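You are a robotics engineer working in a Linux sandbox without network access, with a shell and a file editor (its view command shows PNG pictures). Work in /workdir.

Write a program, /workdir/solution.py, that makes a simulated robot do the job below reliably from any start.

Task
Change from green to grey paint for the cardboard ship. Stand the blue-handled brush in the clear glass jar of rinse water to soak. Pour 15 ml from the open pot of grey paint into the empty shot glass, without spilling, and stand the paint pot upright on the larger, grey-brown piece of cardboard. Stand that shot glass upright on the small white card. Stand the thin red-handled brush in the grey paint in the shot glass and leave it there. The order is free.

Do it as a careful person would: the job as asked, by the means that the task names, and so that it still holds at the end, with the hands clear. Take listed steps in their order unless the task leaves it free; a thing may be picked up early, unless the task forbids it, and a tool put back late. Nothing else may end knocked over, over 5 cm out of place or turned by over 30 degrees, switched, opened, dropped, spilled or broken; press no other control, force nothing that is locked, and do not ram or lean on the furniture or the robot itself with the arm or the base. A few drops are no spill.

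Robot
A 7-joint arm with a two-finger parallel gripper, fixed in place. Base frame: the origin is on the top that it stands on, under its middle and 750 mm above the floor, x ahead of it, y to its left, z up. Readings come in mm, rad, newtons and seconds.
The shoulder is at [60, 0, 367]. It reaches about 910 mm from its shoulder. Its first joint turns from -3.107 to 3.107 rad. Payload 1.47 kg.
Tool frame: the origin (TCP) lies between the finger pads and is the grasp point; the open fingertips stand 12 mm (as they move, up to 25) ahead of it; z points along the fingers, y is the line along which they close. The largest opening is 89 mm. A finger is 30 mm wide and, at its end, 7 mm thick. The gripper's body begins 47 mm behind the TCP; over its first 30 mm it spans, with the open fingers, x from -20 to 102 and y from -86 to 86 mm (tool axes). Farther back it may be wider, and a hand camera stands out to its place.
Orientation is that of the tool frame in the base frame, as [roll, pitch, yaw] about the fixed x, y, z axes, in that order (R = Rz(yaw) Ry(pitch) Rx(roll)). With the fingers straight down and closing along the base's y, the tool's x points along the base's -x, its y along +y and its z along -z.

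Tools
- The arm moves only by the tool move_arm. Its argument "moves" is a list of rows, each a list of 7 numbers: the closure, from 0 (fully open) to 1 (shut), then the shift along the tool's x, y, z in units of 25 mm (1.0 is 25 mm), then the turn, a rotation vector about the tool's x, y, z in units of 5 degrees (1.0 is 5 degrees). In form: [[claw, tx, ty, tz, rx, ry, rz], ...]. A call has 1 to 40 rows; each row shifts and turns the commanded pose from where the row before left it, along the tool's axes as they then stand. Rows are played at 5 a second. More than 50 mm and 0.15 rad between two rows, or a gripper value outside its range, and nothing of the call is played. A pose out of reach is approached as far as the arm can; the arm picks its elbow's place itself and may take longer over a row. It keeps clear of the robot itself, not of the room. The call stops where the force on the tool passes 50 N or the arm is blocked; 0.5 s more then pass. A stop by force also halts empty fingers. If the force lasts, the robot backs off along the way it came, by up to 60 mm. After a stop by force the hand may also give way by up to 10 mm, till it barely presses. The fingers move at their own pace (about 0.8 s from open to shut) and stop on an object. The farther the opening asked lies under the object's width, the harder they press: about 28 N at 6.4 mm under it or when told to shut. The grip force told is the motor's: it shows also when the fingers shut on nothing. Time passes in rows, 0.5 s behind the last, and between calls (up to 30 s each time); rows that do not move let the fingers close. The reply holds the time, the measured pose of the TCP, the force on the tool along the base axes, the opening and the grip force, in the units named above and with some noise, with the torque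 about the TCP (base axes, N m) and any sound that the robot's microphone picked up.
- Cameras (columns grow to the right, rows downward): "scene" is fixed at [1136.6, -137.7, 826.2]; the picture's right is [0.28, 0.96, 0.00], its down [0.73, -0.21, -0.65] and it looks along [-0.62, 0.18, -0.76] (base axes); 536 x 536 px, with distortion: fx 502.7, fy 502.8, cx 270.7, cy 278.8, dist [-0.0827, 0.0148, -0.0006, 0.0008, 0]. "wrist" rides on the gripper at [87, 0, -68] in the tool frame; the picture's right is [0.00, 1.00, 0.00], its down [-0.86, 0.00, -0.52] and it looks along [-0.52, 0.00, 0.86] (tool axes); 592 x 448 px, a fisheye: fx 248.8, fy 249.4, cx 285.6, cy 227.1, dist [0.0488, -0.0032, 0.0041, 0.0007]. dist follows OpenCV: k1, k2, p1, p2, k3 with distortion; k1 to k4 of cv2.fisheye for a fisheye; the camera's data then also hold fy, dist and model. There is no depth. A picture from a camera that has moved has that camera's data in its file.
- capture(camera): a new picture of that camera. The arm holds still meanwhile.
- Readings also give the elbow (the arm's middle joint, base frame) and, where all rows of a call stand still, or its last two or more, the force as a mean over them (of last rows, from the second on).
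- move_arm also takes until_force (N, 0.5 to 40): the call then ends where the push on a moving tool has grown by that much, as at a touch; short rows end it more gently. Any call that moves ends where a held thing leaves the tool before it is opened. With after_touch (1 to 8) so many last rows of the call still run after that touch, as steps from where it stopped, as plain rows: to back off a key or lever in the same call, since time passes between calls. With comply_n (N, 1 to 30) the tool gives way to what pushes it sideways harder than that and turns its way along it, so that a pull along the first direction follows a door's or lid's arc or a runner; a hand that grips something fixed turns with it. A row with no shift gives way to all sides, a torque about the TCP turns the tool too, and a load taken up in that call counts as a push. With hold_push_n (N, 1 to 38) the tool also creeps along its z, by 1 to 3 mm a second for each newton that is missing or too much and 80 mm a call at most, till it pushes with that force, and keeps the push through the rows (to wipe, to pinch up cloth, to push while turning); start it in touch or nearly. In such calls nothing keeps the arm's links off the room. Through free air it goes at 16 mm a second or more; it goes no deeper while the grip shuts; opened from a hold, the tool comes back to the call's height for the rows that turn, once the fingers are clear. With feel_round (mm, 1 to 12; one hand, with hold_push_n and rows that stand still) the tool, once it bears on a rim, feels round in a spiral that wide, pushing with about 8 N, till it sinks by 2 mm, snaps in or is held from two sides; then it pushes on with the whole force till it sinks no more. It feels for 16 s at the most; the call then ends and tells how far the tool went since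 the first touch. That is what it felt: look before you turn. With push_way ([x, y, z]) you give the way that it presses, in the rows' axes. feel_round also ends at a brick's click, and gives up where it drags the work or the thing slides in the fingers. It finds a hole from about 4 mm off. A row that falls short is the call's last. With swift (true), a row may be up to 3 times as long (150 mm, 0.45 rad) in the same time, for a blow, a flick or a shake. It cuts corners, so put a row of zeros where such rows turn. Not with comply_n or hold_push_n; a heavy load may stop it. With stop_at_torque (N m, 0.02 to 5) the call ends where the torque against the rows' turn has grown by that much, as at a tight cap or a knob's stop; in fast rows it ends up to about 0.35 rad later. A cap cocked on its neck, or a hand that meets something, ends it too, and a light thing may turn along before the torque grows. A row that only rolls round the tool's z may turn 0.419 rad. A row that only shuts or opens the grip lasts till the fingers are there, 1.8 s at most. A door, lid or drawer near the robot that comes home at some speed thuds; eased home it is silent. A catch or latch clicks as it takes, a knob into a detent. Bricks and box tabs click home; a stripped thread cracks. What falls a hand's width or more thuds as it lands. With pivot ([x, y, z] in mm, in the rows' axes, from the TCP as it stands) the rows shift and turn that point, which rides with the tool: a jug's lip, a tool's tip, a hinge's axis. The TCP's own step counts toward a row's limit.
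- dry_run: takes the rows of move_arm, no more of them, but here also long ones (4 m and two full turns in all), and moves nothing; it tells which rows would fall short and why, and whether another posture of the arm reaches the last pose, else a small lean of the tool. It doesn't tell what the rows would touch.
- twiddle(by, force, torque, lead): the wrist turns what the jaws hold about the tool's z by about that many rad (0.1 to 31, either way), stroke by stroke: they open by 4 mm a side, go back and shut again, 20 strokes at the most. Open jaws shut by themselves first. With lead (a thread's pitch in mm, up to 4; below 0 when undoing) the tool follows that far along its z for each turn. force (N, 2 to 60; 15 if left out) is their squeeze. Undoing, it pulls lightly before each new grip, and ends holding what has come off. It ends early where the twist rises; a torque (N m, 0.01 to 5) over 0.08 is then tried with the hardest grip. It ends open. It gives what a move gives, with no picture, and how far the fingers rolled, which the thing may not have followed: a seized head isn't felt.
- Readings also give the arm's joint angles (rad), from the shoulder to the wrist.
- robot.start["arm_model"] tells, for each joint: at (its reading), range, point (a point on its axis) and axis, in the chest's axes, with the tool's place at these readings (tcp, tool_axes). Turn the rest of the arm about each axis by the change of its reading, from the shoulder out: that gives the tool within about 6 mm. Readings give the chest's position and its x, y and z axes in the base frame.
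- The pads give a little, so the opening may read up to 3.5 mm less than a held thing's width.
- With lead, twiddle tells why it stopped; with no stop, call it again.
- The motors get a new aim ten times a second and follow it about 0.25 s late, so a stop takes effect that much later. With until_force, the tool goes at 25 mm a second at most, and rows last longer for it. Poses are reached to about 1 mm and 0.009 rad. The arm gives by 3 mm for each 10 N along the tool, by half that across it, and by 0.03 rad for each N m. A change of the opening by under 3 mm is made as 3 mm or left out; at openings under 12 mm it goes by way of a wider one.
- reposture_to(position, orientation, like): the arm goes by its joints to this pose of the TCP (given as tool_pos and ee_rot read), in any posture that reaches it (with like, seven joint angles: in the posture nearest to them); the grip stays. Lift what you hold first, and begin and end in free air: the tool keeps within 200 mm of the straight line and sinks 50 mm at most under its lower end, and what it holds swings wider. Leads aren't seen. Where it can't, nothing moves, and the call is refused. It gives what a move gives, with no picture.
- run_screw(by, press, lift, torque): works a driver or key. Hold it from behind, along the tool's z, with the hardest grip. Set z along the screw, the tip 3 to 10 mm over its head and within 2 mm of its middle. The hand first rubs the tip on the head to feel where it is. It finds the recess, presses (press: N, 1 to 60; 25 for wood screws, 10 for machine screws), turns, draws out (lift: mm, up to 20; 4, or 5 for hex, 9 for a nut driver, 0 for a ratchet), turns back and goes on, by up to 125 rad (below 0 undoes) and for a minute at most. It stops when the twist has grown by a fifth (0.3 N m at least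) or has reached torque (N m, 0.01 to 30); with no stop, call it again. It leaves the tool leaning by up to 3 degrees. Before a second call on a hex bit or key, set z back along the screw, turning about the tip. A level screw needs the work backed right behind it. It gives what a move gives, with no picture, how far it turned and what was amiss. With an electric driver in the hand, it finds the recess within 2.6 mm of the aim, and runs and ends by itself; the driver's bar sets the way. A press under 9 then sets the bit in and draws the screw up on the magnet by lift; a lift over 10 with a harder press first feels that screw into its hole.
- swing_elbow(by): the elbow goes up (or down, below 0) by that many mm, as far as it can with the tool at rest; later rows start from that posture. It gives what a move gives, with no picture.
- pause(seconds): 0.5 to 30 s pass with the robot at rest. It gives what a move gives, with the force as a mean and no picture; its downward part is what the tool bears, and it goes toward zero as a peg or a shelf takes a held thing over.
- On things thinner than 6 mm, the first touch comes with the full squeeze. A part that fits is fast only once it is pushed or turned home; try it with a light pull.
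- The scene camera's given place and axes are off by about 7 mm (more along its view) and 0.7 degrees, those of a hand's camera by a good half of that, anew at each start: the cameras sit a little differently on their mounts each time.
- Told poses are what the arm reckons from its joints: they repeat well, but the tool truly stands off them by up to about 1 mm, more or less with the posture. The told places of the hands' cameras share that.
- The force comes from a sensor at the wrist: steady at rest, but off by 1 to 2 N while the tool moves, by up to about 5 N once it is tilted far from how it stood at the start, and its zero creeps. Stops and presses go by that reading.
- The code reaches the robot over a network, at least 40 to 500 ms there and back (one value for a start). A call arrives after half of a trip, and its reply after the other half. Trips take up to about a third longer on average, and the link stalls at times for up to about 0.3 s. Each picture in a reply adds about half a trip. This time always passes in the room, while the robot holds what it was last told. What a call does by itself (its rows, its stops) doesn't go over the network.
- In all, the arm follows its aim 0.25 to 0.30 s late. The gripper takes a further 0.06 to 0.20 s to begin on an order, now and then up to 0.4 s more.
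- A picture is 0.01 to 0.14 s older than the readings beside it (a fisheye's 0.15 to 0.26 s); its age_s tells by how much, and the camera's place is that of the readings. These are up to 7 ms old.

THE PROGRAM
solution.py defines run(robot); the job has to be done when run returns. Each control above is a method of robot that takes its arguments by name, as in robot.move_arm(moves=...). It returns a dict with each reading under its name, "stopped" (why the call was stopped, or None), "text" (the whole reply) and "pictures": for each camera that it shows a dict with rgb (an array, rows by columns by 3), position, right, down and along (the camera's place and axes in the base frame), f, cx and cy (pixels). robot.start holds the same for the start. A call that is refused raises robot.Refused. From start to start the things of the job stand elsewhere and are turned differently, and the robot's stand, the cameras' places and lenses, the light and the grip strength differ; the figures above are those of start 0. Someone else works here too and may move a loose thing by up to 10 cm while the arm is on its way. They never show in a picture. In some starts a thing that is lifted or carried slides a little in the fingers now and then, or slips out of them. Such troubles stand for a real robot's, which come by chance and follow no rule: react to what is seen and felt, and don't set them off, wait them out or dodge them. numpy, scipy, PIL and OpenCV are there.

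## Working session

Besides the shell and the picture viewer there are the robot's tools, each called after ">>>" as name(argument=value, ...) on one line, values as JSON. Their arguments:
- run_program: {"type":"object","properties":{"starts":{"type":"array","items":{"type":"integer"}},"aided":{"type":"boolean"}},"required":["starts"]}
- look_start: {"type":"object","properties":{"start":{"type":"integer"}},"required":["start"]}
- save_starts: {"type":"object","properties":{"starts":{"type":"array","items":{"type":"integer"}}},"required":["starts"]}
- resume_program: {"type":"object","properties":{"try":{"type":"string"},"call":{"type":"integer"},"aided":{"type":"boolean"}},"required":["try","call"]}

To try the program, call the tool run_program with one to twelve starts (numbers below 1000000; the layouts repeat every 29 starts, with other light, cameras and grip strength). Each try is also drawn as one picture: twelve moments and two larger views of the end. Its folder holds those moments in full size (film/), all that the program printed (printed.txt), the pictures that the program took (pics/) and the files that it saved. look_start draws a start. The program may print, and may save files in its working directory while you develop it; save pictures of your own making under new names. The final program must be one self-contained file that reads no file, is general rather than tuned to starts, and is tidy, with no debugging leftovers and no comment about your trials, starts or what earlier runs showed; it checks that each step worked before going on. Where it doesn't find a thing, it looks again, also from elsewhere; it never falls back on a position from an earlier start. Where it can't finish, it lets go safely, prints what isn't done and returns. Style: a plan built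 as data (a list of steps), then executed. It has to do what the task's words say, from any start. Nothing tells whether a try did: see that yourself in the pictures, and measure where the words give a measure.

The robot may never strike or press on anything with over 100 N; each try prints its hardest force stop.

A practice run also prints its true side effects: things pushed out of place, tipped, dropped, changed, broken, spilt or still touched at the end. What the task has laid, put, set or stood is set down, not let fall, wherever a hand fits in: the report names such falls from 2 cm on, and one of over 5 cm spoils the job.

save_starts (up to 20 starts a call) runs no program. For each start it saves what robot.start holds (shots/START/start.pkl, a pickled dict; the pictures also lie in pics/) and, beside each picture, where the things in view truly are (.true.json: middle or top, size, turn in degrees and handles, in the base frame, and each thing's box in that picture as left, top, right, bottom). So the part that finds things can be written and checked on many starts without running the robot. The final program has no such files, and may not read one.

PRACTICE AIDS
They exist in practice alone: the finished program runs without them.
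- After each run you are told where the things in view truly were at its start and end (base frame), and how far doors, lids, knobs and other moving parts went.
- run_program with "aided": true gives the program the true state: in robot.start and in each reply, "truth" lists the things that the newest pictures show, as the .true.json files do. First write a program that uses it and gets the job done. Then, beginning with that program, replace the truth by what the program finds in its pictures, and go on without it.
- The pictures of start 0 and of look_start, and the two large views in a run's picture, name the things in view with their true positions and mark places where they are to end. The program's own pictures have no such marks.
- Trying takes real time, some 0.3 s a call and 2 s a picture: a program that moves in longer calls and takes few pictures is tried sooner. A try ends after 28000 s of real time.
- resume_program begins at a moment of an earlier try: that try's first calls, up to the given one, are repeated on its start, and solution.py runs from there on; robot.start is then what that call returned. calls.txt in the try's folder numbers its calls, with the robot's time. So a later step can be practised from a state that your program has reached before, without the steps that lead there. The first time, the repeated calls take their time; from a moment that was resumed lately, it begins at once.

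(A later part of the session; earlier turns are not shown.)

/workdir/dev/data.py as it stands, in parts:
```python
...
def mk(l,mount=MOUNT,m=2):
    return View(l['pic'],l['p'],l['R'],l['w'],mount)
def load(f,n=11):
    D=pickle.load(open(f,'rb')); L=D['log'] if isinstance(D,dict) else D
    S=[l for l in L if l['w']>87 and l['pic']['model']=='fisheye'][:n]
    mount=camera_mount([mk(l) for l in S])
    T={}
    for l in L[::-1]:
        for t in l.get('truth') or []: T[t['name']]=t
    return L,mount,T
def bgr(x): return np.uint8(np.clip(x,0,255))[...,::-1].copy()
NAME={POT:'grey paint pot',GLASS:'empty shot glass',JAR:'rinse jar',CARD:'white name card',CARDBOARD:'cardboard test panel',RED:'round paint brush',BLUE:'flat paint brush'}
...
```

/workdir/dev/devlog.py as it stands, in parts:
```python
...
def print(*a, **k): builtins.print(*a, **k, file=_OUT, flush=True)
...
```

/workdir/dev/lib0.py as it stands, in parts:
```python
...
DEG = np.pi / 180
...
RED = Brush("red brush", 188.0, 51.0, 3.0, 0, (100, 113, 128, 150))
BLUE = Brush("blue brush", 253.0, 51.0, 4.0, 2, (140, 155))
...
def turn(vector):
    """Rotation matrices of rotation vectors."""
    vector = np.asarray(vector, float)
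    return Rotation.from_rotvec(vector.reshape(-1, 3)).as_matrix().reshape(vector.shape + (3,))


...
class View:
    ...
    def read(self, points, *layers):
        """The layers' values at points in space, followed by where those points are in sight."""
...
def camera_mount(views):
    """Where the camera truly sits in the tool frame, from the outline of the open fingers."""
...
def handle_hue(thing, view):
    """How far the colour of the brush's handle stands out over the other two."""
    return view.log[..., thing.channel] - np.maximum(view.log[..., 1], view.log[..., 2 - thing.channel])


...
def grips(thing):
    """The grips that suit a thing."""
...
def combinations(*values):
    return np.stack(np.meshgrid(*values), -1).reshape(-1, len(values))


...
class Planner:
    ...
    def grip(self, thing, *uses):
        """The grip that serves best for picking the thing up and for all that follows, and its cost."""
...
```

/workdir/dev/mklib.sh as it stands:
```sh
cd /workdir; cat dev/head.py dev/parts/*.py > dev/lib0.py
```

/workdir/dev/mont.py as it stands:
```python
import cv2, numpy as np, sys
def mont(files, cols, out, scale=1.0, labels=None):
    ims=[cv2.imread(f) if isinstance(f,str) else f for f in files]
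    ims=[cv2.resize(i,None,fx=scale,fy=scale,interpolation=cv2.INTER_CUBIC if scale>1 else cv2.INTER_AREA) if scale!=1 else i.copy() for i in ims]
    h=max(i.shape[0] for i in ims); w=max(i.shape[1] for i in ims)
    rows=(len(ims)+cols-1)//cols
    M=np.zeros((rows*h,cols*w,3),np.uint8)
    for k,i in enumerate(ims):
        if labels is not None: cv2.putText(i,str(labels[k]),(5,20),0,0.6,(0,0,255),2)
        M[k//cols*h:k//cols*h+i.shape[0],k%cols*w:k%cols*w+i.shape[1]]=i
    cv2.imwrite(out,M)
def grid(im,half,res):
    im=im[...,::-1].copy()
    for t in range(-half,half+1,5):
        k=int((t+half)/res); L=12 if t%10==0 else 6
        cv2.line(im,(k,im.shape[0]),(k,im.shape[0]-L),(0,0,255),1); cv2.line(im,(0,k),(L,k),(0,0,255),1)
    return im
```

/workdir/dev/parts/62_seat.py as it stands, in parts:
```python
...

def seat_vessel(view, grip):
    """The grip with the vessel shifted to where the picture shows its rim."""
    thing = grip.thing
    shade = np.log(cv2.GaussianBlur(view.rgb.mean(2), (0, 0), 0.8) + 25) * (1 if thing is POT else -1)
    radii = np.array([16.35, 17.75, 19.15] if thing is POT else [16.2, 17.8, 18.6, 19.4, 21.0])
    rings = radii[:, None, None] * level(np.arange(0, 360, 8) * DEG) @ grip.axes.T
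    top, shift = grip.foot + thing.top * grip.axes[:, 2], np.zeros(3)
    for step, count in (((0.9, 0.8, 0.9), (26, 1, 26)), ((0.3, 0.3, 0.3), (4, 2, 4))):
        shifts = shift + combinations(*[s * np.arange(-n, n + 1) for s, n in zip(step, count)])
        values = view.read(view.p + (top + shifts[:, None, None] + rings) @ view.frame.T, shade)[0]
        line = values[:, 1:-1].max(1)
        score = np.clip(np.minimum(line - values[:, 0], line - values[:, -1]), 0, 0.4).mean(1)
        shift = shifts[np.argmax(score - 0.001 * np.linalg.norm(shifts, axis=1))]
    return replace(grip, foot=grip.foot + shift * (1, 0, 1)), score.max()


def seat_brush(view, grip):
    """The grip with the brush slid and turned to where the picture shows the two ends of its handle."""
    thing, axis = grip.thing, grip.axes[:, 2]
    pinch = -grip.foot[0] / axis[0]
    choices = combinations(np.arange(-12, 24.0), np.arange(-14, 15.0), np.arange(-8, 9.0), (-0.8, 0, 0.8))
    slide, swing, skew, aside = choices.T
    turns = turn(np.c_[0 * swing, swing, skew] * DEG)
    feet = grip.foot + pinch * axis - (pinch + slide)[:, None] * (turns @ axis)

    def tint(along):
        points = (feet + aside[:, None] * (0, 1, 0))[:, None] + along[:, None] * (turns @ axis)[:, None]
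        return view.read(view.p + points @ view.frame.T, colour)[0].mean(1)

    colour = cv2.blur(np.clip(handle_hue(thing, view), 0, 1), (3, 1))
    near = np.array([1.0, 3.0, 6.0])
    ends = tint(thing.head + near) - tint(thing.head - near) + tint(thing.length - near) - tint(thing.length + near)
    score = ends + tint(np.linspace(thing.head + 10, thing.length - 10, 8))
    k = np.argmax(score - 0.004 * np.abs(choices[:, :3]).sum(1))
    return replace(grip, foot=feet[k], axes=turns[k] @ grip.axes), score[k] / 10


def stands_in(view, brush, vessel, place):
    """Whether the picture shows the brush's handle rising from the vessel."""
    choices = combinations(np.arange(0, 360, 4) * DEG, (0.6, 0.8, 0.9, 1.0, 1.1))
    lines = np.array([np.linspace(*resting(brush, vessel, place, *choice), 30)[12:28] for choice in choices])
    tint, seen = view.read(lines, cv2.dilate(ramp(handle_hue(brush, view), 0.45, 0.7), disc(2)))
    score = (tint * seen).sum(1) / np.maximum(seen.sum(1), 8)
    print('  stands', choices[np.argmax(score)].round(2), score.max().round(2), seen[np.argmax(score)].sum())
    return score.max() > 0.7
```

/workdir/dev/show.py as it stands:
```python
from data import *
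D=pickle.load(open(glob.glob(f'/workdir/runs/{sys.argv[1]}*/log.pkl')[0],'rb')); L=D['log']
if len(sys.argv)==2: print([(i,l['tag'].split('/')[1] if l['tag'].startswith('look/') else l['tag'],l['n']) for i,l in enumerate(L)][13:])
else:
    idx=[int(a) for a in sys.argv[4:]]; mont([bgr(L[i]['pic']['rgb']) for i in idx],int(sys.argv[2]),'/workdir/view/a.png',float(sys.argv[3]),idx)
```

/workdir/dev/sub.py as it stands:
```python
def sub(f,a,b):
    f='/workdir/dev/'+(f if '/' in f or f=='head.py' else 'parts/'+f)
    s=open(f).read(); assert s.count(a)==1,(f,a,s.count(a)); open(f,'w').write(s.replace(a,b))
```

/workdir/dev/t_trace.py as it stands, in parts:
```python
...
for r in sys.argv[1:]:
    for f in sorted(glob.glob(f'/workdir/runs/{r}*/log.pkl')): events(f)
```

```bash
cd /workdir; for s in 26 8; do echo "== $s"; sed -n '/stand the red brush in/,$p' runs/021_start$s/dev.txt | cut -c1-130 | head -48; done; cd dev; python t_trace.py 021_start26 021_start8 | cut -c1-210;  python show.py 021_start26; python show.py 021_start8
```

```text
== 26
stand the red brush in the shot glass
  way 34 25 [ 0.4 -0.3 -0.1  3.   0.   0.6  2.2] route 260 8 0 0.01
  spot red brush 0.97 4.8 err [-0.7 -1.8]
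  touch True [-0.2 -0.4  1.8] 23.7
  grip 6.0 [ 0.1 -0.4  0.6] inhand [-2.1  0.1  0.6] tilt 1 vs 0 0
  way 2 41 [ 1.3  1.  -0.   1.8  0.4 -1.  -0.1] route 300 9 0   [stop] 144 the held thing left the tool; the commanded pose is now
  the arm was stopped (the held thing left the tool; the commanded pose is now the measured one)
  way 26 30 [ 1.4  0.1 -0.   2.4 -0.4  1.3  2.8] route 300 9 0 0.08
  spot red brush 0.95 115.8 err [ 2.  -1.9]
  way 32 24 [ 0.4 -0.3 -0.1  3.   0.   0.6  2.2] route 260 8 0 0.02
  spot red brush 0.89 2.9 err [-0.9 -1.6]
  touch True [-0.1 -0.   1.7] 23.9
  grip 4.8 [0.2 0.1 0.7] inhand [-52.9   0.3  -1.3] tilt 55 vs 0 0
  way 3 41 [ 0.7  1.   0.   1.8 -0.4 -1.   0.1] route 300 9 0 0.01
  seat [-19.3   0.  -29.8] 0.11 4.8 inhand [-54.    0.3  -1.4] tilt 81 vs 78
  spot shot glass 0.59 1.2 err [1.1 0.3]
  seat [-19.3   0.  -29.8] 0.13 4.8 inhand [-31.8  -0.2   5.5] tilt 81 vs 64
  touch False [ 0.9 -0.3 24.5] inhand [-31.7  -0.4   5.7] tilt 90 vs 78
  the red brush did not meet the floor of the shot glass
  way 17 33 [ 1.6  0.9 -0.1  1.7 -2.1  1.2  2.7] route 260 8 0 0.03
  seat [-19.3   0.  -29.8] 0.12 4.8 inhand [-33.1  -0.8   5.4] tilt 90 vs 78
  spot shot glass 0.4 35.1 err [2.9 2.9]
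  way 11 46 [ 1.6  0.9 -0.1  1.6 -2.1  1.2  2.6] route 100 6 0 0.05
  seat [-19.3   0.  -29.8] 0.12 4.8 inhand [-31.3   0.5   5.8] tilt 90 vs 78
  spot shot glass 0.42 0.4 err [2.9 2.5]
  seat [-19.3   0.  -29.8] 0.12 4.8 inhand [-31.9   0.6   6.1] tilt 93 vs 78
  touch False [-0.1 -0.1 24.2] inhand [-31.7   0.5   5.3] tilt 93 vs 78
  the red brush did not meet the floor of the shot glass
  way 25 18 [ 0.4  0.9  0.1  1.6  2.1  1.2 -2.6] route 260 8 0 0.03
  seat [-19.3   0.  -29.8] 0.1 4.8 inhand [-32.7   0.3   5.5] tilt 90 vs 78
  spot shot glass 0.4 19.4 err [ 0.5 -0.6]
  seat [-19.3   0.  -29.8] 0.11 4.8 inhand [-32.8  -0.6   5.8] tilt 87 vs 78
  touch False [-0.4  0.4 25.7] inhand [-33.1  -0.3   5.4] tilt 87 vs 78
  the red brush did not meet the floor of the shot glass
  way 27 28 [ 0.6  0.6  0.1  2.2  2.1  1.4 -2.9] route 260 8 0 0.02
  seat [-13.6   6.   -7.9] 0.09 4.8 inhand [-32.5   0.5   5. ] tilt 89 vs 78
  spot shot glass 0.33 32.0 err [-0.9  3.3]
  way 30 21 [ 0.4  1.   0.1  1.5  2.1  1.2 -2.6] route 260 8 0 0.01
  seat [-21.8   6.4  -2.1] 0.08 4.8 inhand [-35.5   0.8   4.1] tilt 89 vs 78
  spot shot glass 0.38 3.3 err [0.5 0.3]
  seat [-19.3   0.  -29.8] 0.09 4.8 inhand [-34.4  -0.1   4.5] tilt 86 vs 78
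  touch True [-0.1  0.8  1.5] inhand [-34.2   0.6   5.1] tilt 86 vs 78
  stands [0.  0.6] 0.0 16
  way 16 99 [ 0.9  0.9  0.   1.2  0.4  0.7 -0.9] route 180 5 0 0.03
  stands [0.  0.6] 0.0 16
  the red brush does not stand in the shot glass
  way 13 99 [ 0.9  0.9  0.   1.3  0.4  0.6 -1. ] route 100 3 0 0.06
  spot red brush 0.0 0.0 err [592.1 255.3]
== 8
stand the red brush in the shot glass
  way 22 29 [-0.7 -0.4 -0.   3.1 -0.   0.5 -0.4] route 300 9 0 0.05
  spot red brush 0.96 2.8 err [ 5.  -0.1]
  touch True [ 0.5 -0.6  0.3] 23.9
  grip 4.8 [-0.4  0.6 -0.1] inhand [-3.6  0.3  0. ] tilt 1 vs 0 10
  way 1 84 [ 0.6  0.8 -0.   2.1  0.5 -1.1 -0.1] route 300 9 0 0.0
  seat [  8.4 -19.9   2.5] 0.02 4.8 inhand [ 9.3 -0.1 33.6] tilt 122 vs 78
  spot shot glass 0.58 1.3 err [3.2 2.1]
  seat [ 7.  -2.5  0. ] 0.03 4.8 inhand [ 9.   0.2 32.7] tilt 122 vs 78
  touch False [-0.4 -0.1 -7.5] inhand [ 8.6 -0.  32.9] tilt 122 vs 78
  the red brush did not meet the floor of the shot glass
  way 1 84 [-0.3  0.8  0.   2.1 -0.5 -1.1  0.1] route 260 8 0 0.01
  seat [-8.   0.   2.8] 0.03 4.8 inhand [ 9.   0.2 32.8] tilt 122 vs 78
  spot shot glass 0.56 2.8 err [3.5 4.2]
  seat [ 8.  -2.5  0. ] 0.03 4.8 inhand [ 9.4  0.1 33. ] tilt 122 vs 78
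  touch False [-1.  -0.3 -7.6] inhand [ 8.8  0.5 33.4] tilt 122 vs 78
  the red brush did not meet the floor of the shot glass
  way 2 84 [ 0.8  1.1 -0.   1.3  1.2 -1.  -0.7] route 260 8 0 0.0
  seat [-7.  0.  0.] 0.01 4.8 inhand [ 9.2 -0.6 32.5] tilt 122 vs 78
  spot shot glass 0.66 2.5 err [4.4 2.4]
  seat [  8.1 -10.   22.5] 0.03 4.8 inhand [ 9.4 -0.2 32.3] tilt 123 vs 78
  touch False [-0.1 -0.4 -7.9] inhand [ 6.8  0.  34.3] tilt 123 vs 78
  the red brush did not meet the floor of the shot glass
  way 3 70 [-0.5  1.1  0.   1.3 -1.2 -1.   0.7] route 300 9 0 0.01
  seat [-8.9  5.6 30.9] 0.04 4.3 inhand [ 4.7  0.3 35.7] tilt 122 vs 78
  spot shot glass 0.58 3.1 err [-1.2  2. ]
  seat [-6.  0.  0.] 0.03 4.3 inhand [ 5.2  0.1 35.9] tilt 123 vs 78
  touch False [-0.2  0.5 -8. ] inhand [ 5.1  0.6 35.9] tilt 123 vs 78
  the red brush did not meet the floor of the shot glass
  way 4 80 [ 0.2  0.7  0.   2.4 -0.3 -1.3  0. ] route 260 8 0 0.01
  seat [  0.5  18.6 -31.9] 0.02 4.3 inhand [ 4.3  0.8 36.6] tilt 122 vs 78
  spot shot glass 0.55 1.2 err [2.2 3.1]
  seat [-5.   0.  -2.7] 0.03 4.3 inhand [ 3.8  0.2 37.5] tilt 129 vs 78
  touch False [-0.4 -0.  -7.4] inhand [ 4.3  0.1 37.3] tilt 129 vs 78
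  the red brush did not meet the floor of the shot glass
  way 4 29 [ 0.1  0.7 -0.   2.4  0.3 -1.3 -0. ] route 260 8 0 0.01
  seat [  0.3   0.  -31.8] 0.03 4.3 inhand [ 3.8 -0.4 37.3] tilt 122 vs 78
  spot shot glass 0.52 3.8 err [5.4 3.5]
  seat [-3.9  5.4  0. ] 0.02 4.3 inhand [ 4.3  0.5 36.8] tilt 129 vs 78
  touch False [ 0.1 -0.9 -7.6] inhand [ 4.4 -0.3 36.6] tilt 129 vs 78
  the red brush did not meet the floor of the shot glass
  way 5 69 [-0.4  1.1  0.1  1.   1.5  1.1 -2.1] route 260 8 0 0.0
  seat [-19.7   0.  -20.8] 0.04 4.3 inhand [ 4.   0.5 37.1] tilt 121 vs 78
  spot shot glass 0.58 2.8 err [-0.9  2.4]
  seat [-3.7 -5.4 -8.1] 0.02 4.3 inhand [ 4.3 -0.  37.7] tilt 124 vs 78
  touch False [-0.4  0.1 -7.3] inhand [ 3.5 -0.3 37.2] tilt 124 vs 78
  the red brush did not meet the floor of the shot glass
  way 22 28 [-0.7 -0.4  0.   3.1  0.   0.5 -0.5] route 300 9 0 0.04
== 021_start26
   slide 41 93.8 reposture_to empty shot glass [-10.1   0.7  11.4] -> [-11.7   0.6  14.4] w 42.4 z 178.6 tilt 1
   slide 80 192.4 reposture_to grey paint pot [-4.8 -0.4  3. ] -> [-7.3  0.1  1.1] w 42.4 z 158.9 tilt 2
   slide 119 291.9 reposture_to flat paint brush [-15.4  -0.2  20.9] -> [-19.2  -0.2  22.1] w 7.1 z 379.9 tilt 56
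   moved 143 344.5 reposture_to round paint brush [258.  81.  28.] 69.0 -> [259.  79.  10.] 69.0 tilt 22 d 18.0 tcp [256.  73.  50.] 24.0 -> [263.  75. 102.] 75.0 last seen 142 w 0.0
   stop 144 345.4 the held thing left the tool; the commanded pose is now the measured one
   moved 144 345.4 reposture_to round paint brush [259.  79.  10.] 69.0 -> [260.  79.   3.] 69.0 tilt 45 d 7.0 tcp [263.  75. 102.] 93.0 -> [263.  75. 102.] 92.0 last seen 143 w 0.0
   moved 157 369.0 move_arm round paint brush [260.  79.   3.] 69.0 -> [284. 125.   3.] 69.0 tilt 45 d 52.0 tcp [297.  75. 144.] 146.0 -> [259.  71.  33.] 31.0 last seen 155 w 23.9
   moved 170 393.6 move_arm empty shot glass [503. 674.  26.] -4.0 -> [502. 689.  26.] -9.0 tilt 0 d 15.0 tcp [562. 511. 197.] 244.0 -> [502. 672. 180.] 154.0 last seen 168 w 4.8
   moved 172 398.3 move_arm empty shot glass [502. 689.  26.] -9.0 -> [494. 707.  26.] 2.0 tilt 0 d 20.0 tcp [502. 672. 180.] 155.0 -> [505. 674. 154.] 129.0 last seen 170 w 4.8
   moved 185 421.1 move_arm empty shot glass [494. 707.  26.] 2.0 -> [512. 699.  26.] -26.0 tilt 0 d 20.0 tcp [243. 719. 213.] 313.0 -> [490. 714. 197.] 171.0 last seen 183 w 4.8
   moved 198 448.4 move_arm empty shot glass [512. 699.  26.] -26.0 -> [490. 717.  26.] 6.0 tilt 0 d 28.0 tcp [620. 487. 214.] 303.0 -> [519. 695. 197.] 171.0 last seen 196 w 4.8
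   slide 200 452.6 move_arm round paint brush [-58.9   0.3  20.7] -> [-61.2  -0.3  20.3] w 4.8 z 155.0 tilt 87
   moved 211 471.9 move_arm empty shot glass [490. 717.  26.] 6.0 -> [ 434.  767. -145.] 71.0 tilt 117 d 187.0 tcp [615. 500. 215.] 314.0 -> [504. 704. 195.] 170.0 last seen 209 w 4.8
   moved 213 475.9 move_arm empty shot glass [ 434.  767. -145.] 71.0 -> [  4512.  -6280. -60733.] 19.0 tilt 49 d 61133.0 tcp [504. 704. 195.] 353.0 -> [504. 704. 148.] 308.0 last seen 211 w 4.8
   moved 216 483.6 move_arm round paint brush [508. 736.  69.] 164.0 -> [-103.  465. -744.] 58.0 tilt 178 d 1052.0 tcp [522. 708. 126.] 65.0 -> [522. 708. 126.] 65.0 last seen 215 w 49.6
== 021_start8
   slide 64 139.3 reposture_to grey paint pot [-4.9 -0.4  2.3] -> [-7.  -0.1  1.1] w 42.4 z 259.7 tilt 2
   slide 68 146.8 reposture_to grey paint pot [-7.  -0.1  1.1] -> [-9.6 -0.4  0. ] w 42.4 z 259.8 tilt 6
   slide 69 148.3 reposture_to grey paint pot [-9.6 -0.4  0. ] -> [-12.6  -0.6  -0.5] w 42.0 z 260.6 tilt 9
   slide 107 232.8 reposture_to flat paint brush [-17.    0.2  21. ] -> [-19.2  -0.3  21.6] w 7.1 z 299.3 tilt 78
   slide 129 276.1 reposture_to round paint brush [-59.6   0.3  22. ] -> [-47.3  -0.6  53.9] w 4.8 z 179.9 tilt 43
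   slide 155 324.4 move_arm round paint brush [-47.3  -0.6  53.9] -> [-48.8   0.1  57.1] w 4.8 z 180.8 tilt 123
   slide 161 337.5 reposture_to round paint brush [-48.8   0.1  57.1] -> [-51.   -0.2  58.4] w 4.3 z 300.0 tilt 122
   slide 201 413.1 reposture_to round paint brush [-51.   -0.2  58.4] -> [-52.8   0.6  60.5] w 4.3 z 299.7 tilt 61
   slide 204 417.3 move_arm round paint brush [-52.8   0.6  60.5] -> [-64.8   0.3  45.8] w 4.3 z 84.8 tilt 24
   slide 205 418.5 move_arm round paint brush [-64.8   0.3  45.8] -> [-69.4   0.2  29.6] w 4.3 z 42.6 tilt 7
   slide 206 421.9 move_arm round paint brush [-69.4   0.2  29.6] -> [-69.6   0.2  22.2] w 4.3 z 25.2 tilt 1
[(13, 'come_to', 34), (14, 'take', 36), (15, 'take', 40), (16, 'ready_glass', 45), (17, 'set_down', 51), (18, 'come_to', 55), (19, 'take', 57), (20, 'take', 61), (21, 'come_to', 64), (22, 'gauge', 67), (23, 'gauge', 69), (24, 'gauge', 71), (25, 'gauge', 73), (26, 'gauge', 75), (27, 'gauge', 77), (28, 'come_to', 81), (29, 'set_down', 87), (30, 'come_to', 92), (31, 'take', 94), (32, 'take', 98), (33, 'come_to', 102), (34, 'set_down', 108), (35, 'come_to', 111), (36, 'come_to', 122), (37, 'stand_in', 124), (38, 'stand_in', 130), (39, 'come_to', 137), (40, 'search', 151), (41, 'come_to', 156), (42, 'come_to', 169), (43, 'stand_in', 171), (44, 'come_to', 182), (45, 'come_to', 184), (46, 'stand_in', 186), (47, 'come_to', 197), (48, 'stand_in', 199), (49, 'come_to', 206), (50, 'come_to', 210), (51, 'stand_in', 212), (52, 'stand_in', 218), (53, 'stand_in', 222), (54, 'search', 225), (55, 'search', 227), (56, 'search', 232), (57, 'search', 234), (58, 'search', 236), (59, 'look_from/survey', 241), (60, 'look_from/survey', 243), (61, 'look_from/survey', 245), (62, 'look_from/survey', 247), (63, 'look_from/survey', 249), (64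, 'look_from/survey', 252), (65, 'look_from/survey', 254), (66, 'look_from/survey', 256), (67, 'look_from/survey', 258), (68, 'look_from/survey', 260), (69, 'look_from/survey', 262), (70, 'look_from/survey', 265), (71, 'look_from/survey', 267)]
[(13, 'search', 32), (14, 'come_to', 37), (15, 'take', 39), (16, 'take', 43), (17, 'come_to', 48), (18, 'gauge', 51), (19, 'gauge', 53), (20, 'gauge', 55), (21, 'gauge', 57), (22, 'gauge', 59), (23, 'gauge', 61), (24, 'come_to', 72), (25, 'set_down', 78), (26, 'come_to', 81), (27, 'take', 83), (28, 'take', 87), (29, 'come_to', 90), (30, 'set_down', 96), (31, 'come_to', 99), (32, 'come_to', 109), (33, 'stand_in', 111), (34, 'stand_in', 117), (35, 'come_to', 123), (36, 'come_to', 134), (37, 'stand_in', 136), (38, 'come_to', 143), (39, 'stand_in', 145), (40, 'come_to', 152), (41, 'stand_in', 154), (42, 'come_to', 163), (43, 'stand_in', 165), (44, 'come_to', 172), (45, 'stand_in', 174), (46, 'come_to', 181), (47, 'stand_in', 183), (48, 'come_to', 193), (49, 'stand_in', 195)]
```

```bash
cd /workdir; for s in 24 12; do echo "== $s"; sed -n '/stand the red brush in/,$p' runs/021_start$s/dev.txt | cut -c1-110 | grep -v '^  way' | head -26; done;  echo == 10; sed -n '/stand the red brush in/,$p' runs/021_start10/dev.txt | cut -c1-110 | head -32; grep -B6 -A3 'has moved' runs/021_start10/dev.txt | cut -c1-110; cd dev; python t_trace.py 021_start10 021_start24 021_start12 021_start3 | cut -c1-210
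```

```text
== 24
stand the red brush in the shot glass
  spot red brush 0.61 348.3 err [  7.  -54.2]
  spot red brush 0.9 347.6 err [ 0.1 -2. ]
  spot red brush 0.94 3.3 err [ 1.3 -4.5]
  touch True [ 0.4 -1.   1.9] 23.8
  grip 0.0 [-0.1  0.2  0.4] inhand [-79.9 -36.   -2.1] tilt 0 vs 0 10
  the fingers did not close on the red brush
  spot red brush 0.94 86.6 err [ 2.4 -4.5]
  spot red brush 0.65 344.4 err [  8.  -53.4]
  spot red brush 0.92 348.1 err [ 1.3 -1. ]
  spot red brush 0.65 348.1 err [  8.5 -53.3]
  the red brush is not where the hand expects it
  spot red brush 0.91 347.6 err [ 1.6 -1.4]
  spot red brush 0.94 2.8 err [ 2.9 -3.9]
  touch True [ 0.7 -0.1  2.1] 24.1
  grip 5.0 [-0.3 -0.3  0.6] inhand [-4.3 -0.   0.6] tilt 0 vs 0 10
  seat [-1.   0.  -2.6] 0.18 5.0 inhand [-5.   1.1  2.2] tilt 77 vs 77
  spot shot glass 0.58 0.8 err [0.6 1.5]
  seat [-1.   0.  -2.6] 0.19 5.0 inhand [-4.6  1.3  1.4] tilt 83 vs 78
  touch True [ 0.5 -0.1  4.4] inhand [-5.1  1.6  1.4] tilt 82 vs 78
  stands [5.45 0.8 ] 1.0 16
take the hand away
Done, with about 14.5 ml of paint in the shot glass.
== 12
stand the red brush in the shot glass
  spot red brush 0.62 345.7 err [ 6.4 52.8]
  spot red brush 0.91 348.1 err [ 2.6 -0.2]
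  spot red brush 0.62 348.9 err [ 7.  53.5]
  spot red brush 0.91 348.6 err [2.4 0.1]
  the red brush is not where the hand expects it
  spot red brush 0.64 347.3 err [ 6.5 52.1]
  spot red brush 0.9 348.1 err [ 2.3 -0.6]
  spot red brush 0.63 347.7 err [ 6.3 51.8]
  spot red brush 0.91 346.9 err [2.5 0.2]
  the red brush is not where the hand expects it
  spot red brush 0.64 347.2 err [ 7.  51.9]
  spot red brush 0.9 348.4 err [ 2.7 -1. ]
  spot red brush 0.63 348.5 err [ 6.6 52.2]
  spot red brush 0.91 348.1 err [ 2.6 -0.5]
  the red brush is not where the hand expects it
  spot red brush 0.91 2.5 err [1.3 1.7]
  touch True [ 0.8 -0.3  1.9] 23.6
  grip 4.8 [-1.   0.3  1. ] inhand [-2.  -0.5  1. ] tilt 0 vs 0 10
  seat [1. 0. 0.] 0.2 4.8 inhand [-4.4  0.4  0.6] tilt 78 vs 78
  spot shot glass 0.7 1.7 err [3.4 2. ]
  seat [2. 0. 0.] 0.2 4.8 inhand [-5.7  0.9  0.4] tilt 78 vs 78
  touch True [0.2 0.1 4.1] inhand [-5.1  0.2  0.1] tilt 77 vs 78
  stands [6.21 0.6 ] 1.0 16
take the hand away
Done, with about 14.7 ml of paint in the shot glass.
== 10
stand the red brush in the shot glass
  way 74 11 [-0.3 -0.2 -0.   2.8 -0.   0.7  1.6] route 100 3 0 0.06
  spot red brush 0.89 4.6 err [ 1.7 -2.8]
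  touch True [-0.1 -0.4  3.3] 23.5
  grip 6.0 [-0.1  0.3  1.6] inhand [-2.1  1.1  1.9] tilt 17 vs 0 0
  way 3 39 [ 0.7  1.2 -0.1  0.9 -1.6  1.1  2.1] route 300 9 0   [stop] 166 the held thing left the tool; the c
  the arm was stopped (the held thing left the tool; the commanded pose is now the measured one)
  way 27 95 [ 0.7  0.  -0.   2.4 -0.3  1.3  2.8] route 300 9 0 0.01
  spot red brush 0.93 131.9 err [ 2.7 -0.8]
  way 136 3 [-0.3 -0.2 -0.   2.8  0.   0.7  1.6] route 100 3 0 0.01
  spot red brush 0.98 2.8 err [ 1.5 -2.6]
  touch True [ 0.  -0.2  3.2] 23.5
  grip 0.0 [0.2 0.2 4.8] inhand [-1.6  1.5  5.2] tilt 43 vs 0 0
  the fingers did not close on the red brush
  way 130 3 [-0.5 -0.2  0.   2.8  0.3  0.7  1.2] route 100 3 0 0.02
  spot red brush 0.97 2.7 err [ 2.5 -2.2]
  touch True [0.2 0.2 3.6] 24.0
  grip 6.0 [-0.  -0.4  1.3] inhand [-1.1  0.8  1.7] tilt 44 vs 0 24
  way 2 30 [ 0.5  0.9 -0.   1.8  0.4 -0.8 -0.2] route 300 9 0   refused it found no way there; nothing moved
  refused it found no way there; nothing moved
  refused it found no way there; nothing moved
0.01
  seat [-1.6  0.  -2.7] 0.24 6.0 inhand [-3.   1.4  1.1] tilt 81 vs 76
  spot shot glass 0.79 3.3 err [-2.6  4.5]
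  seat [-1.6  0.  -2.7] 0.24 6.0 inhand [-2.3  1.1  0.7] tilt 83 vs 78
  touch True [1.  0.6 2.4] inhand [-2.1  0.7  1. ] tilt 82 vs 78
  stands [0.28 0.6 ] 1.0 16
take the hand away
  way 14 99 [ 0.2 -0.3  0.   2.4  0.   0.8 -0. ] route 100 3 0 0.01
Done, with about 14.7 ml of paint in the shot glass.
find the things on the desk
  scores [0.59, 0.81, 0.58, 0.57, 0.78, np.float64(0.84), np.float64(0.88)]
have the shot glass where it can be poured into
  way 1 44 [ 0.   0.8  0.   1.8  0.  -0.1 -0. ] route 100 3 0 0.04
  spot shot glass 0.82 1.6 err [0.5 2.4]
  spot shot glass 0.87 36.7 err [24.8  6.9]
  the shot glass has moved
  way 0 57 [ 0.   0.7  0.   2.  -0.  -0.2 -0. ] route 100 3 0 0.04
  spot shot glass 0.85 63.4 err [0.8 1.5]
  way 0 57 [-0.   0.6  0.   2.2 -0.  -0.3 -0. ] route 100 3 0 0.04
== 021_start10
   moved 34 74.1 move_arm empty shot glass [837.   7.  25.] -95.0 -> [780.  -5.  25.] -97.0 tilt 0 d 58.0 tcp [764.  10. 135.] 132.0 -> [801.   9.  88.] 73.0 last seen 32 w 80.0
   moved 36 75.8 move_arm empty shot glass [780.  -5.  25.] -97.0 -> [739. -14.  25.] -96.0 tilt 0 d 42.0 tcp [801.   9.  88.] 68.0 -> [763.   9. 135.] 112.0 last seen 34 w 80.0
   stop 66 130.1 the held thing left the tool; the commanded pose is now the measured one
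   moved 66 130.1 reposture_to grey paint pot [370. 100.  50.] 69.0 -> [371. 107.  25.] 65.0 tilt 0 d 26.0 tcp [370.  99.  55.] 5.0 -> [379.  97. 153.] 103.0 last seen 64 w 4.5
   slide 90 168.9 reposture_to grey paint pot [-2.6 -0.4  4.5] -> [-4.2  1.   3.9] w 43.2 z 299.7 tilt 1
   slide 110 224.1 reposture_to grey paint pot [-4.2  1.   3.9] -> [-2.9 -0.5  4.9] w 43.2 z 158.5 tilt 1
   slide 146 311.6 reposture_to flat paint brush [-13.   -1.1  21.9] -> [-13.9   1.   22.4] w 7.2 z 300.3 tilt 77
   stop 166 352.6 the held thing left the tool; the commanded pose is now the measured one
   moved 166 352.6 reposture_to round paint brush [221. -52.  28.] 71.0 -> [211. -44.   3.] 68.0 tilt 45 d 28.0 tcp [224. -61.  51.] 25.0 -> [224. -61. 180.] 152.0 last seen 165 w 0.0
   slide 201 414.3 move_arm round paint brush [ 7.4  0.8 25.1] -> [ 5.3  1.1 24.5] w 6.0 z 170.3 tilt 83
== 021_start24
   moved 121 289.6 move_arm round paint brush [231. -81.   3.] 96.0 -> [260.  -2.   3.] 97.0 tilt 0 d 84.0 tcp [ 261. -147.  144.] 159.0 -> [ 240. -142.   33.] 69.0 last seen 119 w 24.1
   slide 161 378.3 reposture_to round paint brush [-60.3  -0.   22.6] -> [-62.3   1.6  22.4] w 5.0 z 299.6 tilt 77
== 021_start12
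   slide 44 95.0 reposture_to grey paint pot [-4.5  0.5  2.7] -> [-6.  -0.7  1. ] w 42.8 z 140.0 tilt 1
   slide 57 135.5 move_arm grey paint pot [-6.  -0.7  1. ] -> [-3.9 -0.6  2.2] w 42.4 z 91.8 tilt 37
   moved 98 232.4 move_arm flat paint brush [ 587. -110.    4.] -7.0 -> [573. -40.   4.] 20.0 tilt 0 d 71.0 tcp [ 577. -108.  145.] 141.0 -> [ 575. -110.   33.] 31.0 last seen 96 w 23.6
== 021_start3
   slide 80 189.7 reposture_to grey paint pot [-6.3  0.3  1.6] -> [-9.9 -0.6  1.4] w 42.4 z 180.0 tilt 5
```

```bash
cd /workdir/dev; cat t_seat.py | head -40; python - <<'E'
from data import *
ims=[];lab=[]
for r,idx in (('021_start8',(36,)),('021_start26',(42,)),('021_start12',None),('021_start24',None)):
    L=pickle.load(open(f'/workdir/runs/{r}/log.pkl','rb'))['log']
    if idx is None:
        k=[i for i,l in enumerate(L) if 'stand_in' in l['tag']]; idx=(k[1]+1,k[-2])
    ims+=[bgr(L[i]['pic']['rgb']) for i in idx]; lab+=[f'{r[4:]}:{i}' for i in idx]
mont(ims,3,'/workdir/view/a.png',0.9,lab)
E
```

```text
from data import *
for f in sorted(glob.glob(f'/workdir/runs/{sys.argv[1]}*/log.pkl')):
    D=pickle.load(open(f,'rb')); L=D['log']; mount=camera_mount([mk(l) for l in L[:13]]); print(f); g=None
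    for i,l in enumerate(L):
        T={t['name']:t for t in l['truth']}
        c=[th for th in ((POT,GLASS) if len(sys.argv)>2 else (POT,GLASS,RED,BLUE)) if NAME[th] in T and np.linalg.norm(T[NAME[th]]['centre']-l['p'])<70 and (40<l['w']<46 if isinstance(th,Vessel) else 3<l['w']<9)]
        if not c: g=None; continue
        th=c[0]; t=T[NAME[th]]; mid=(t['centre']-l['p'])@l['R']; half=(th.top if isinstance(th,Vessel) else th.length)/2
        if g is None or g.thing is not th:
            g=min([x for x in grips(th) if x.axes[0,2]>0 or mid[0]>0 and x.axes[0,2]<0],key=lambda x:np.linalg.norm(x.foot+half*x.axes[:,2]-mid)+300*np.hypot(*(l['R']@x.axes[:,2])[:2]) if isinstance(th,Vessel) else np.linalg.norm(x.foot+half*x.axes[:,2]-mid)+100*abs((l['R']@x.axes[:,2])[2]))
        t0=time.time(); h,s=(seat_vessel if isinstance(th,Vessel) else seat_brush)(mk(l,mount),g)
        tilt=np.arccos((l['R']@h.axes[:,2])[2])/DEG
        print(i,th.name,'true',(mid-g.foot-half*g.axes[:,2]).round(1),'fit',(h.foot+half*h.axes[:,2]-g.foot-half*g.axes[:,2]).round(1),round(s,2),'tilt',t['tilt'],round(tilt if isinstance(th,Vessel) else abs(90-tilt)),round(time.time()-t0,1))
```

View /workdir/view/a.png

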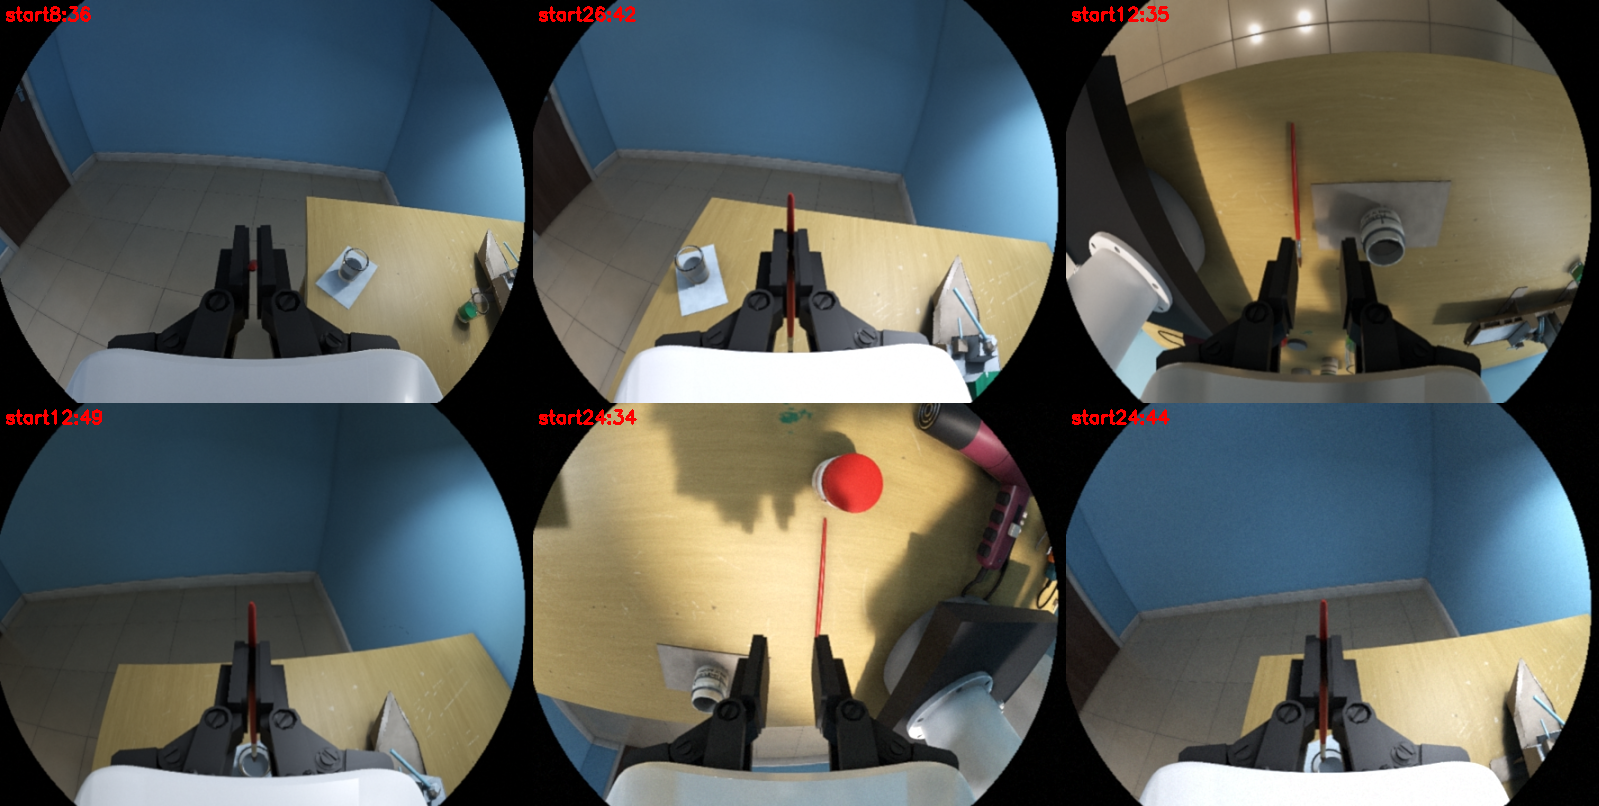

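```bash
cd /workdir/dev; python - <<'E'
from sub import sub
s=open('parts/62_seat.py').read()
a=s.index('def seat_brush'); b=s.index('def stands_in')
s=s[:a]+'''def seat_brush(view, grip):
    """The grip with the brush slid and turned to where the picture shows the two ends of its handle."""
    thing, axis = grip.thing, grip.axes[:, 2]
    pinch, near, best = -grip.foot[0] / axis[0], np.array([1.0, 3.0, 6.0]), np.zeros(4)
    colour = cv2.blur(np.clip(handle_hue(thing, view), 0, 1), (3, 1))

    def tint(along):
        points = (feet + aside[:, None] * (0, 1, 0))[:, None] + along[:, None] * (turns @ axis)[:, None]
        return view.read(view.p + points @ view.frame.T, colour)[0].mean(1)

    for steps, counts in (((2, 2, 1, 0.8), (32, 12, 5, 1)), ((0.7, 0.7, 0.5, 0.4), (3, 3, 2, 1))):
        choices = best + lattice_of(steps, counts)
        slide, swing, skew, aside = choices.T
        turns = turn(np.c_[0 * swing, swing, skew] * DEG)
        feet = grip.foot + pinch * axis - (pinch + slide)[:, None] * (turns @ axis)
        ends = tint(thing.head + near) - tint(thing.head - near) + tint(thing.length - near) - tint(thing.length + near)
        score = ends + tint(np.linspace(thing.head + 10, thing.length - 10, 8))
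        k = np.argmax(score - np.abs(choices) @ (0.002, 0.008, 0.008, 0))
        best = choices[k]
    return replace(grip, foot=feet[k], axes=turns[k] @ grip.axes), score[k] / 10


'''+s[b:]
s=s.replace("shift + combinations(*[s * np.arange(-n, n + 1) for s, n in zip(step, count)])","shift + lattice_of(steps, counts)").replace("for step, count in (((0.9","for steps, counts in (((0.9")
s=s.replace('lattice_of','offsets').replace('def seat_vessel','''def offsets(steps, counts):
    """All combinations of up to so many steps either way."""
    return combinations(*[step * np.arange(-count, count + 1) for step, count in zip(steps, counts)])


def seat_vessel''')
open('parts/62_seat.py','w').write(s)
E
sh mklib.sh; cat > t_seatb.py <<'E'
from data import *
for r in sys.argv[1:]:
  for f in sorted(glob.glob(f'/workdir/runs/{r}*/log.pkl')):
    D=pickle.load(open(f,'rb')); L=D['log']; mount=camera_mount([mk(l) for l in L[:13]]); g=None; o=f.split('/')[-2]; t0=time.time(); n=0
    for i,l in enumerate(L):
        T={t['name']:t for t in l['truth']}
        c=[th for th in (RED,BLUE) if NAME[th] in T and np.linalg.norm(T[NAME[th]]['centre']-l['p'])<90 and 3<l['w']<9]
        if not c: g=None; continue
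        th=c[0]; t=T[NAME[th]]; mid=(t['centre']-l['p'])@l['R']; half=th.length/2
        if g is None or g.thing is not th:
            G=[x for x in grips(th) if (x.axes[0,2]<0)==(l['R'][2,0]<0)]
            g=min(G,key=lambda x:np.linalg.norm(x.foot+half*x.axes[:,2]-mid))
            if '021_start26' in f and th is RED: g=G[0]
            if '021_start8' in f and th is RED: g=G[3]
        h,s=seat_brush(mk(l,mount),g); n+=1
        o+=f" |{th.name[0]}{-g.foot[0]:.0f} t{(mid-g.foot-half*g.axes[:,2])[[0,2]].round()} f{(h.foot-g.foot).round()} {s:.2f}"
    print(o.replace('. ',' ').replace('.]',']').replace('  ',' ').replace('[ ','[')[:420],round((time.time()-t0)/max(n,1),1))
E
python t_seatb.py 018 020 021
```

```text
018_start0 |b140 t[-1 1] f[3 -1 -2] 0.21 |b140 t[0 0] f[2 -1 -2] 0.21 |r100 t[0 1] f[1 0 -1] 0.26 |r100 t[1 1] f[2 0 -1] 0.26 0.6
020_start1 |b140 t[-5 1] f[-3 -1 0] 0.22 |b140 t[-5 1] f[-3 -1 0] 0.20 |r100 t[-4 1] f[-3 -1 1] 0.23 |r100 t[-4 1] f[-3 -1 0] 0.23 0.6
020_start10 |b140 t[-1 3] f[1 -1 -3] 0.22 |b140 t[-2 3] f[1 -1 -3] 0.21 0.6
020_start18 |b140 t[-5 1] f[-3 0 0] 0.23 |b140 t[-5 1] f[-3 0 0] 0.21 |r-100 t[-0 1] f[-0 1 -3] 0.22 |r-100 t[-0 3] f[-1 1 -2] 0.23 0.5
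020_start22 |b140 t[-2 1] f[-1 0 0] 0.20 |b140 t[-1 1] f[-1 -1 2] 0.19 |r150 t[-2 2] f[2 0 0] 0.13 |r150 t[-1 2] f[2 0 0] 0.16 0.5
020_start24 |b140 t[-1 2] f[0 -1 -3] 0.23 |b140 t[-1 2] f[-1 -1 -2] 0.21 |r132 t[-6 2] f[-1 -1 0] 0.21 |r132 t[-6 2] f[-1 -1 0] 0.20 0.5
020_start26 |b140 t[-1 1] f[1 0 -2] 0.22 |b140 t[-2 1] f[0 0 0] 0.20 0.6
021_start10 |b140 t[-0 1] f[2 -1 -6] 0.21 |b140 t[-1 1] f[3 -1 -6] 0.21 |r79 t[-4 0] f[-7  1 -24] 0.25 |r79 t[-3 0] f[-7  1 -24] 0.24 0.6
021_start12 |b140 t[1 0] f[3 -1 -3] 0.21 |b140 t[0 0] f[4 -1 -3] 0.19 |r150 t[-3 1] f[1 0 -2] 0.21 |r150 t[-4 0] f[2 -1 0] 0.20 0.5
021_start24 |b140 t[-1 0] f[2 -1 -5] 0.24 |b140 t[-0 1] f[2 -1 -5] 0.23 |r150 t[-6 1] f[-1 -1 -2] 0.18 |r150 t[-6 0] f[-1 -1 -2] 0.19 0.5
021_start26 |b140 t[-6 1] f[-3 0 0] 0.21 |b140 t[-6 1] f[-5 0 2] 0.19 |r100 t[-54 -1] f[-50  0 -5] 0.21 |r100 t[-54 -2] f[-50  0 -5] 0.23 |r100 t[-55 -2] f[-51  0 -5] 0.20 |r100 t[-53 -1] f[-51  0 -5] 0.20 |r100 t[-54 -1] f[-51  0 -5] 0.20 |r100 t[-55 -1] f[-52  0 -5] 0.21 |r100 t[-55 -1] f[-52  0 -7] 0.23 |r100 t[-55 -2] f[-51  0 -7] 0.23 |r100 t[-58 -3] f[-54  0 -9] 0.21 |r100 t[-57 -3] f[-53  0 -9] 0.23 0.5
021_start3 |b155 t[-3 -0] f[-2 -1 -2] 0.21 |b155 t[-5 0] f[-4 -3 -2] 0.18 |r150 t[-4 -0] f[-2 0 0] 0.17 |r150 t[-4 1] f[-2 0 0] 0.17 0.5
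021_start8 |b140 t[-6 1] f[-1 0 -5] 0.24 |b140 t[-5 1] f[-1 -1 -3] 0.24 |r150 t[9 34] f[-47  0 -2] 0.08 |r150 t[9 33] f[-44 -2 39] 0.10 |r150 t[9 33] f[-46  0 -7] 0.09 |r150 t[9 33] f[-44 -5 37] 0.09 |r150 t[9 33] f[-47  0  0] 0.07 |r150 t[9 32] f[-46  0  0] 0.08 |r150 t[5 36] f[-46  0 -7] 0.10 |r150 t[5 36] f[-46  0 25] 0.10 |r150 t[4 37] f[-46  0  2] 0.08 |r150 t[4 37] f[-46  0  4] 0.09 |r150 t[4 37] f[-45 -2 -7] 0 0.5
```

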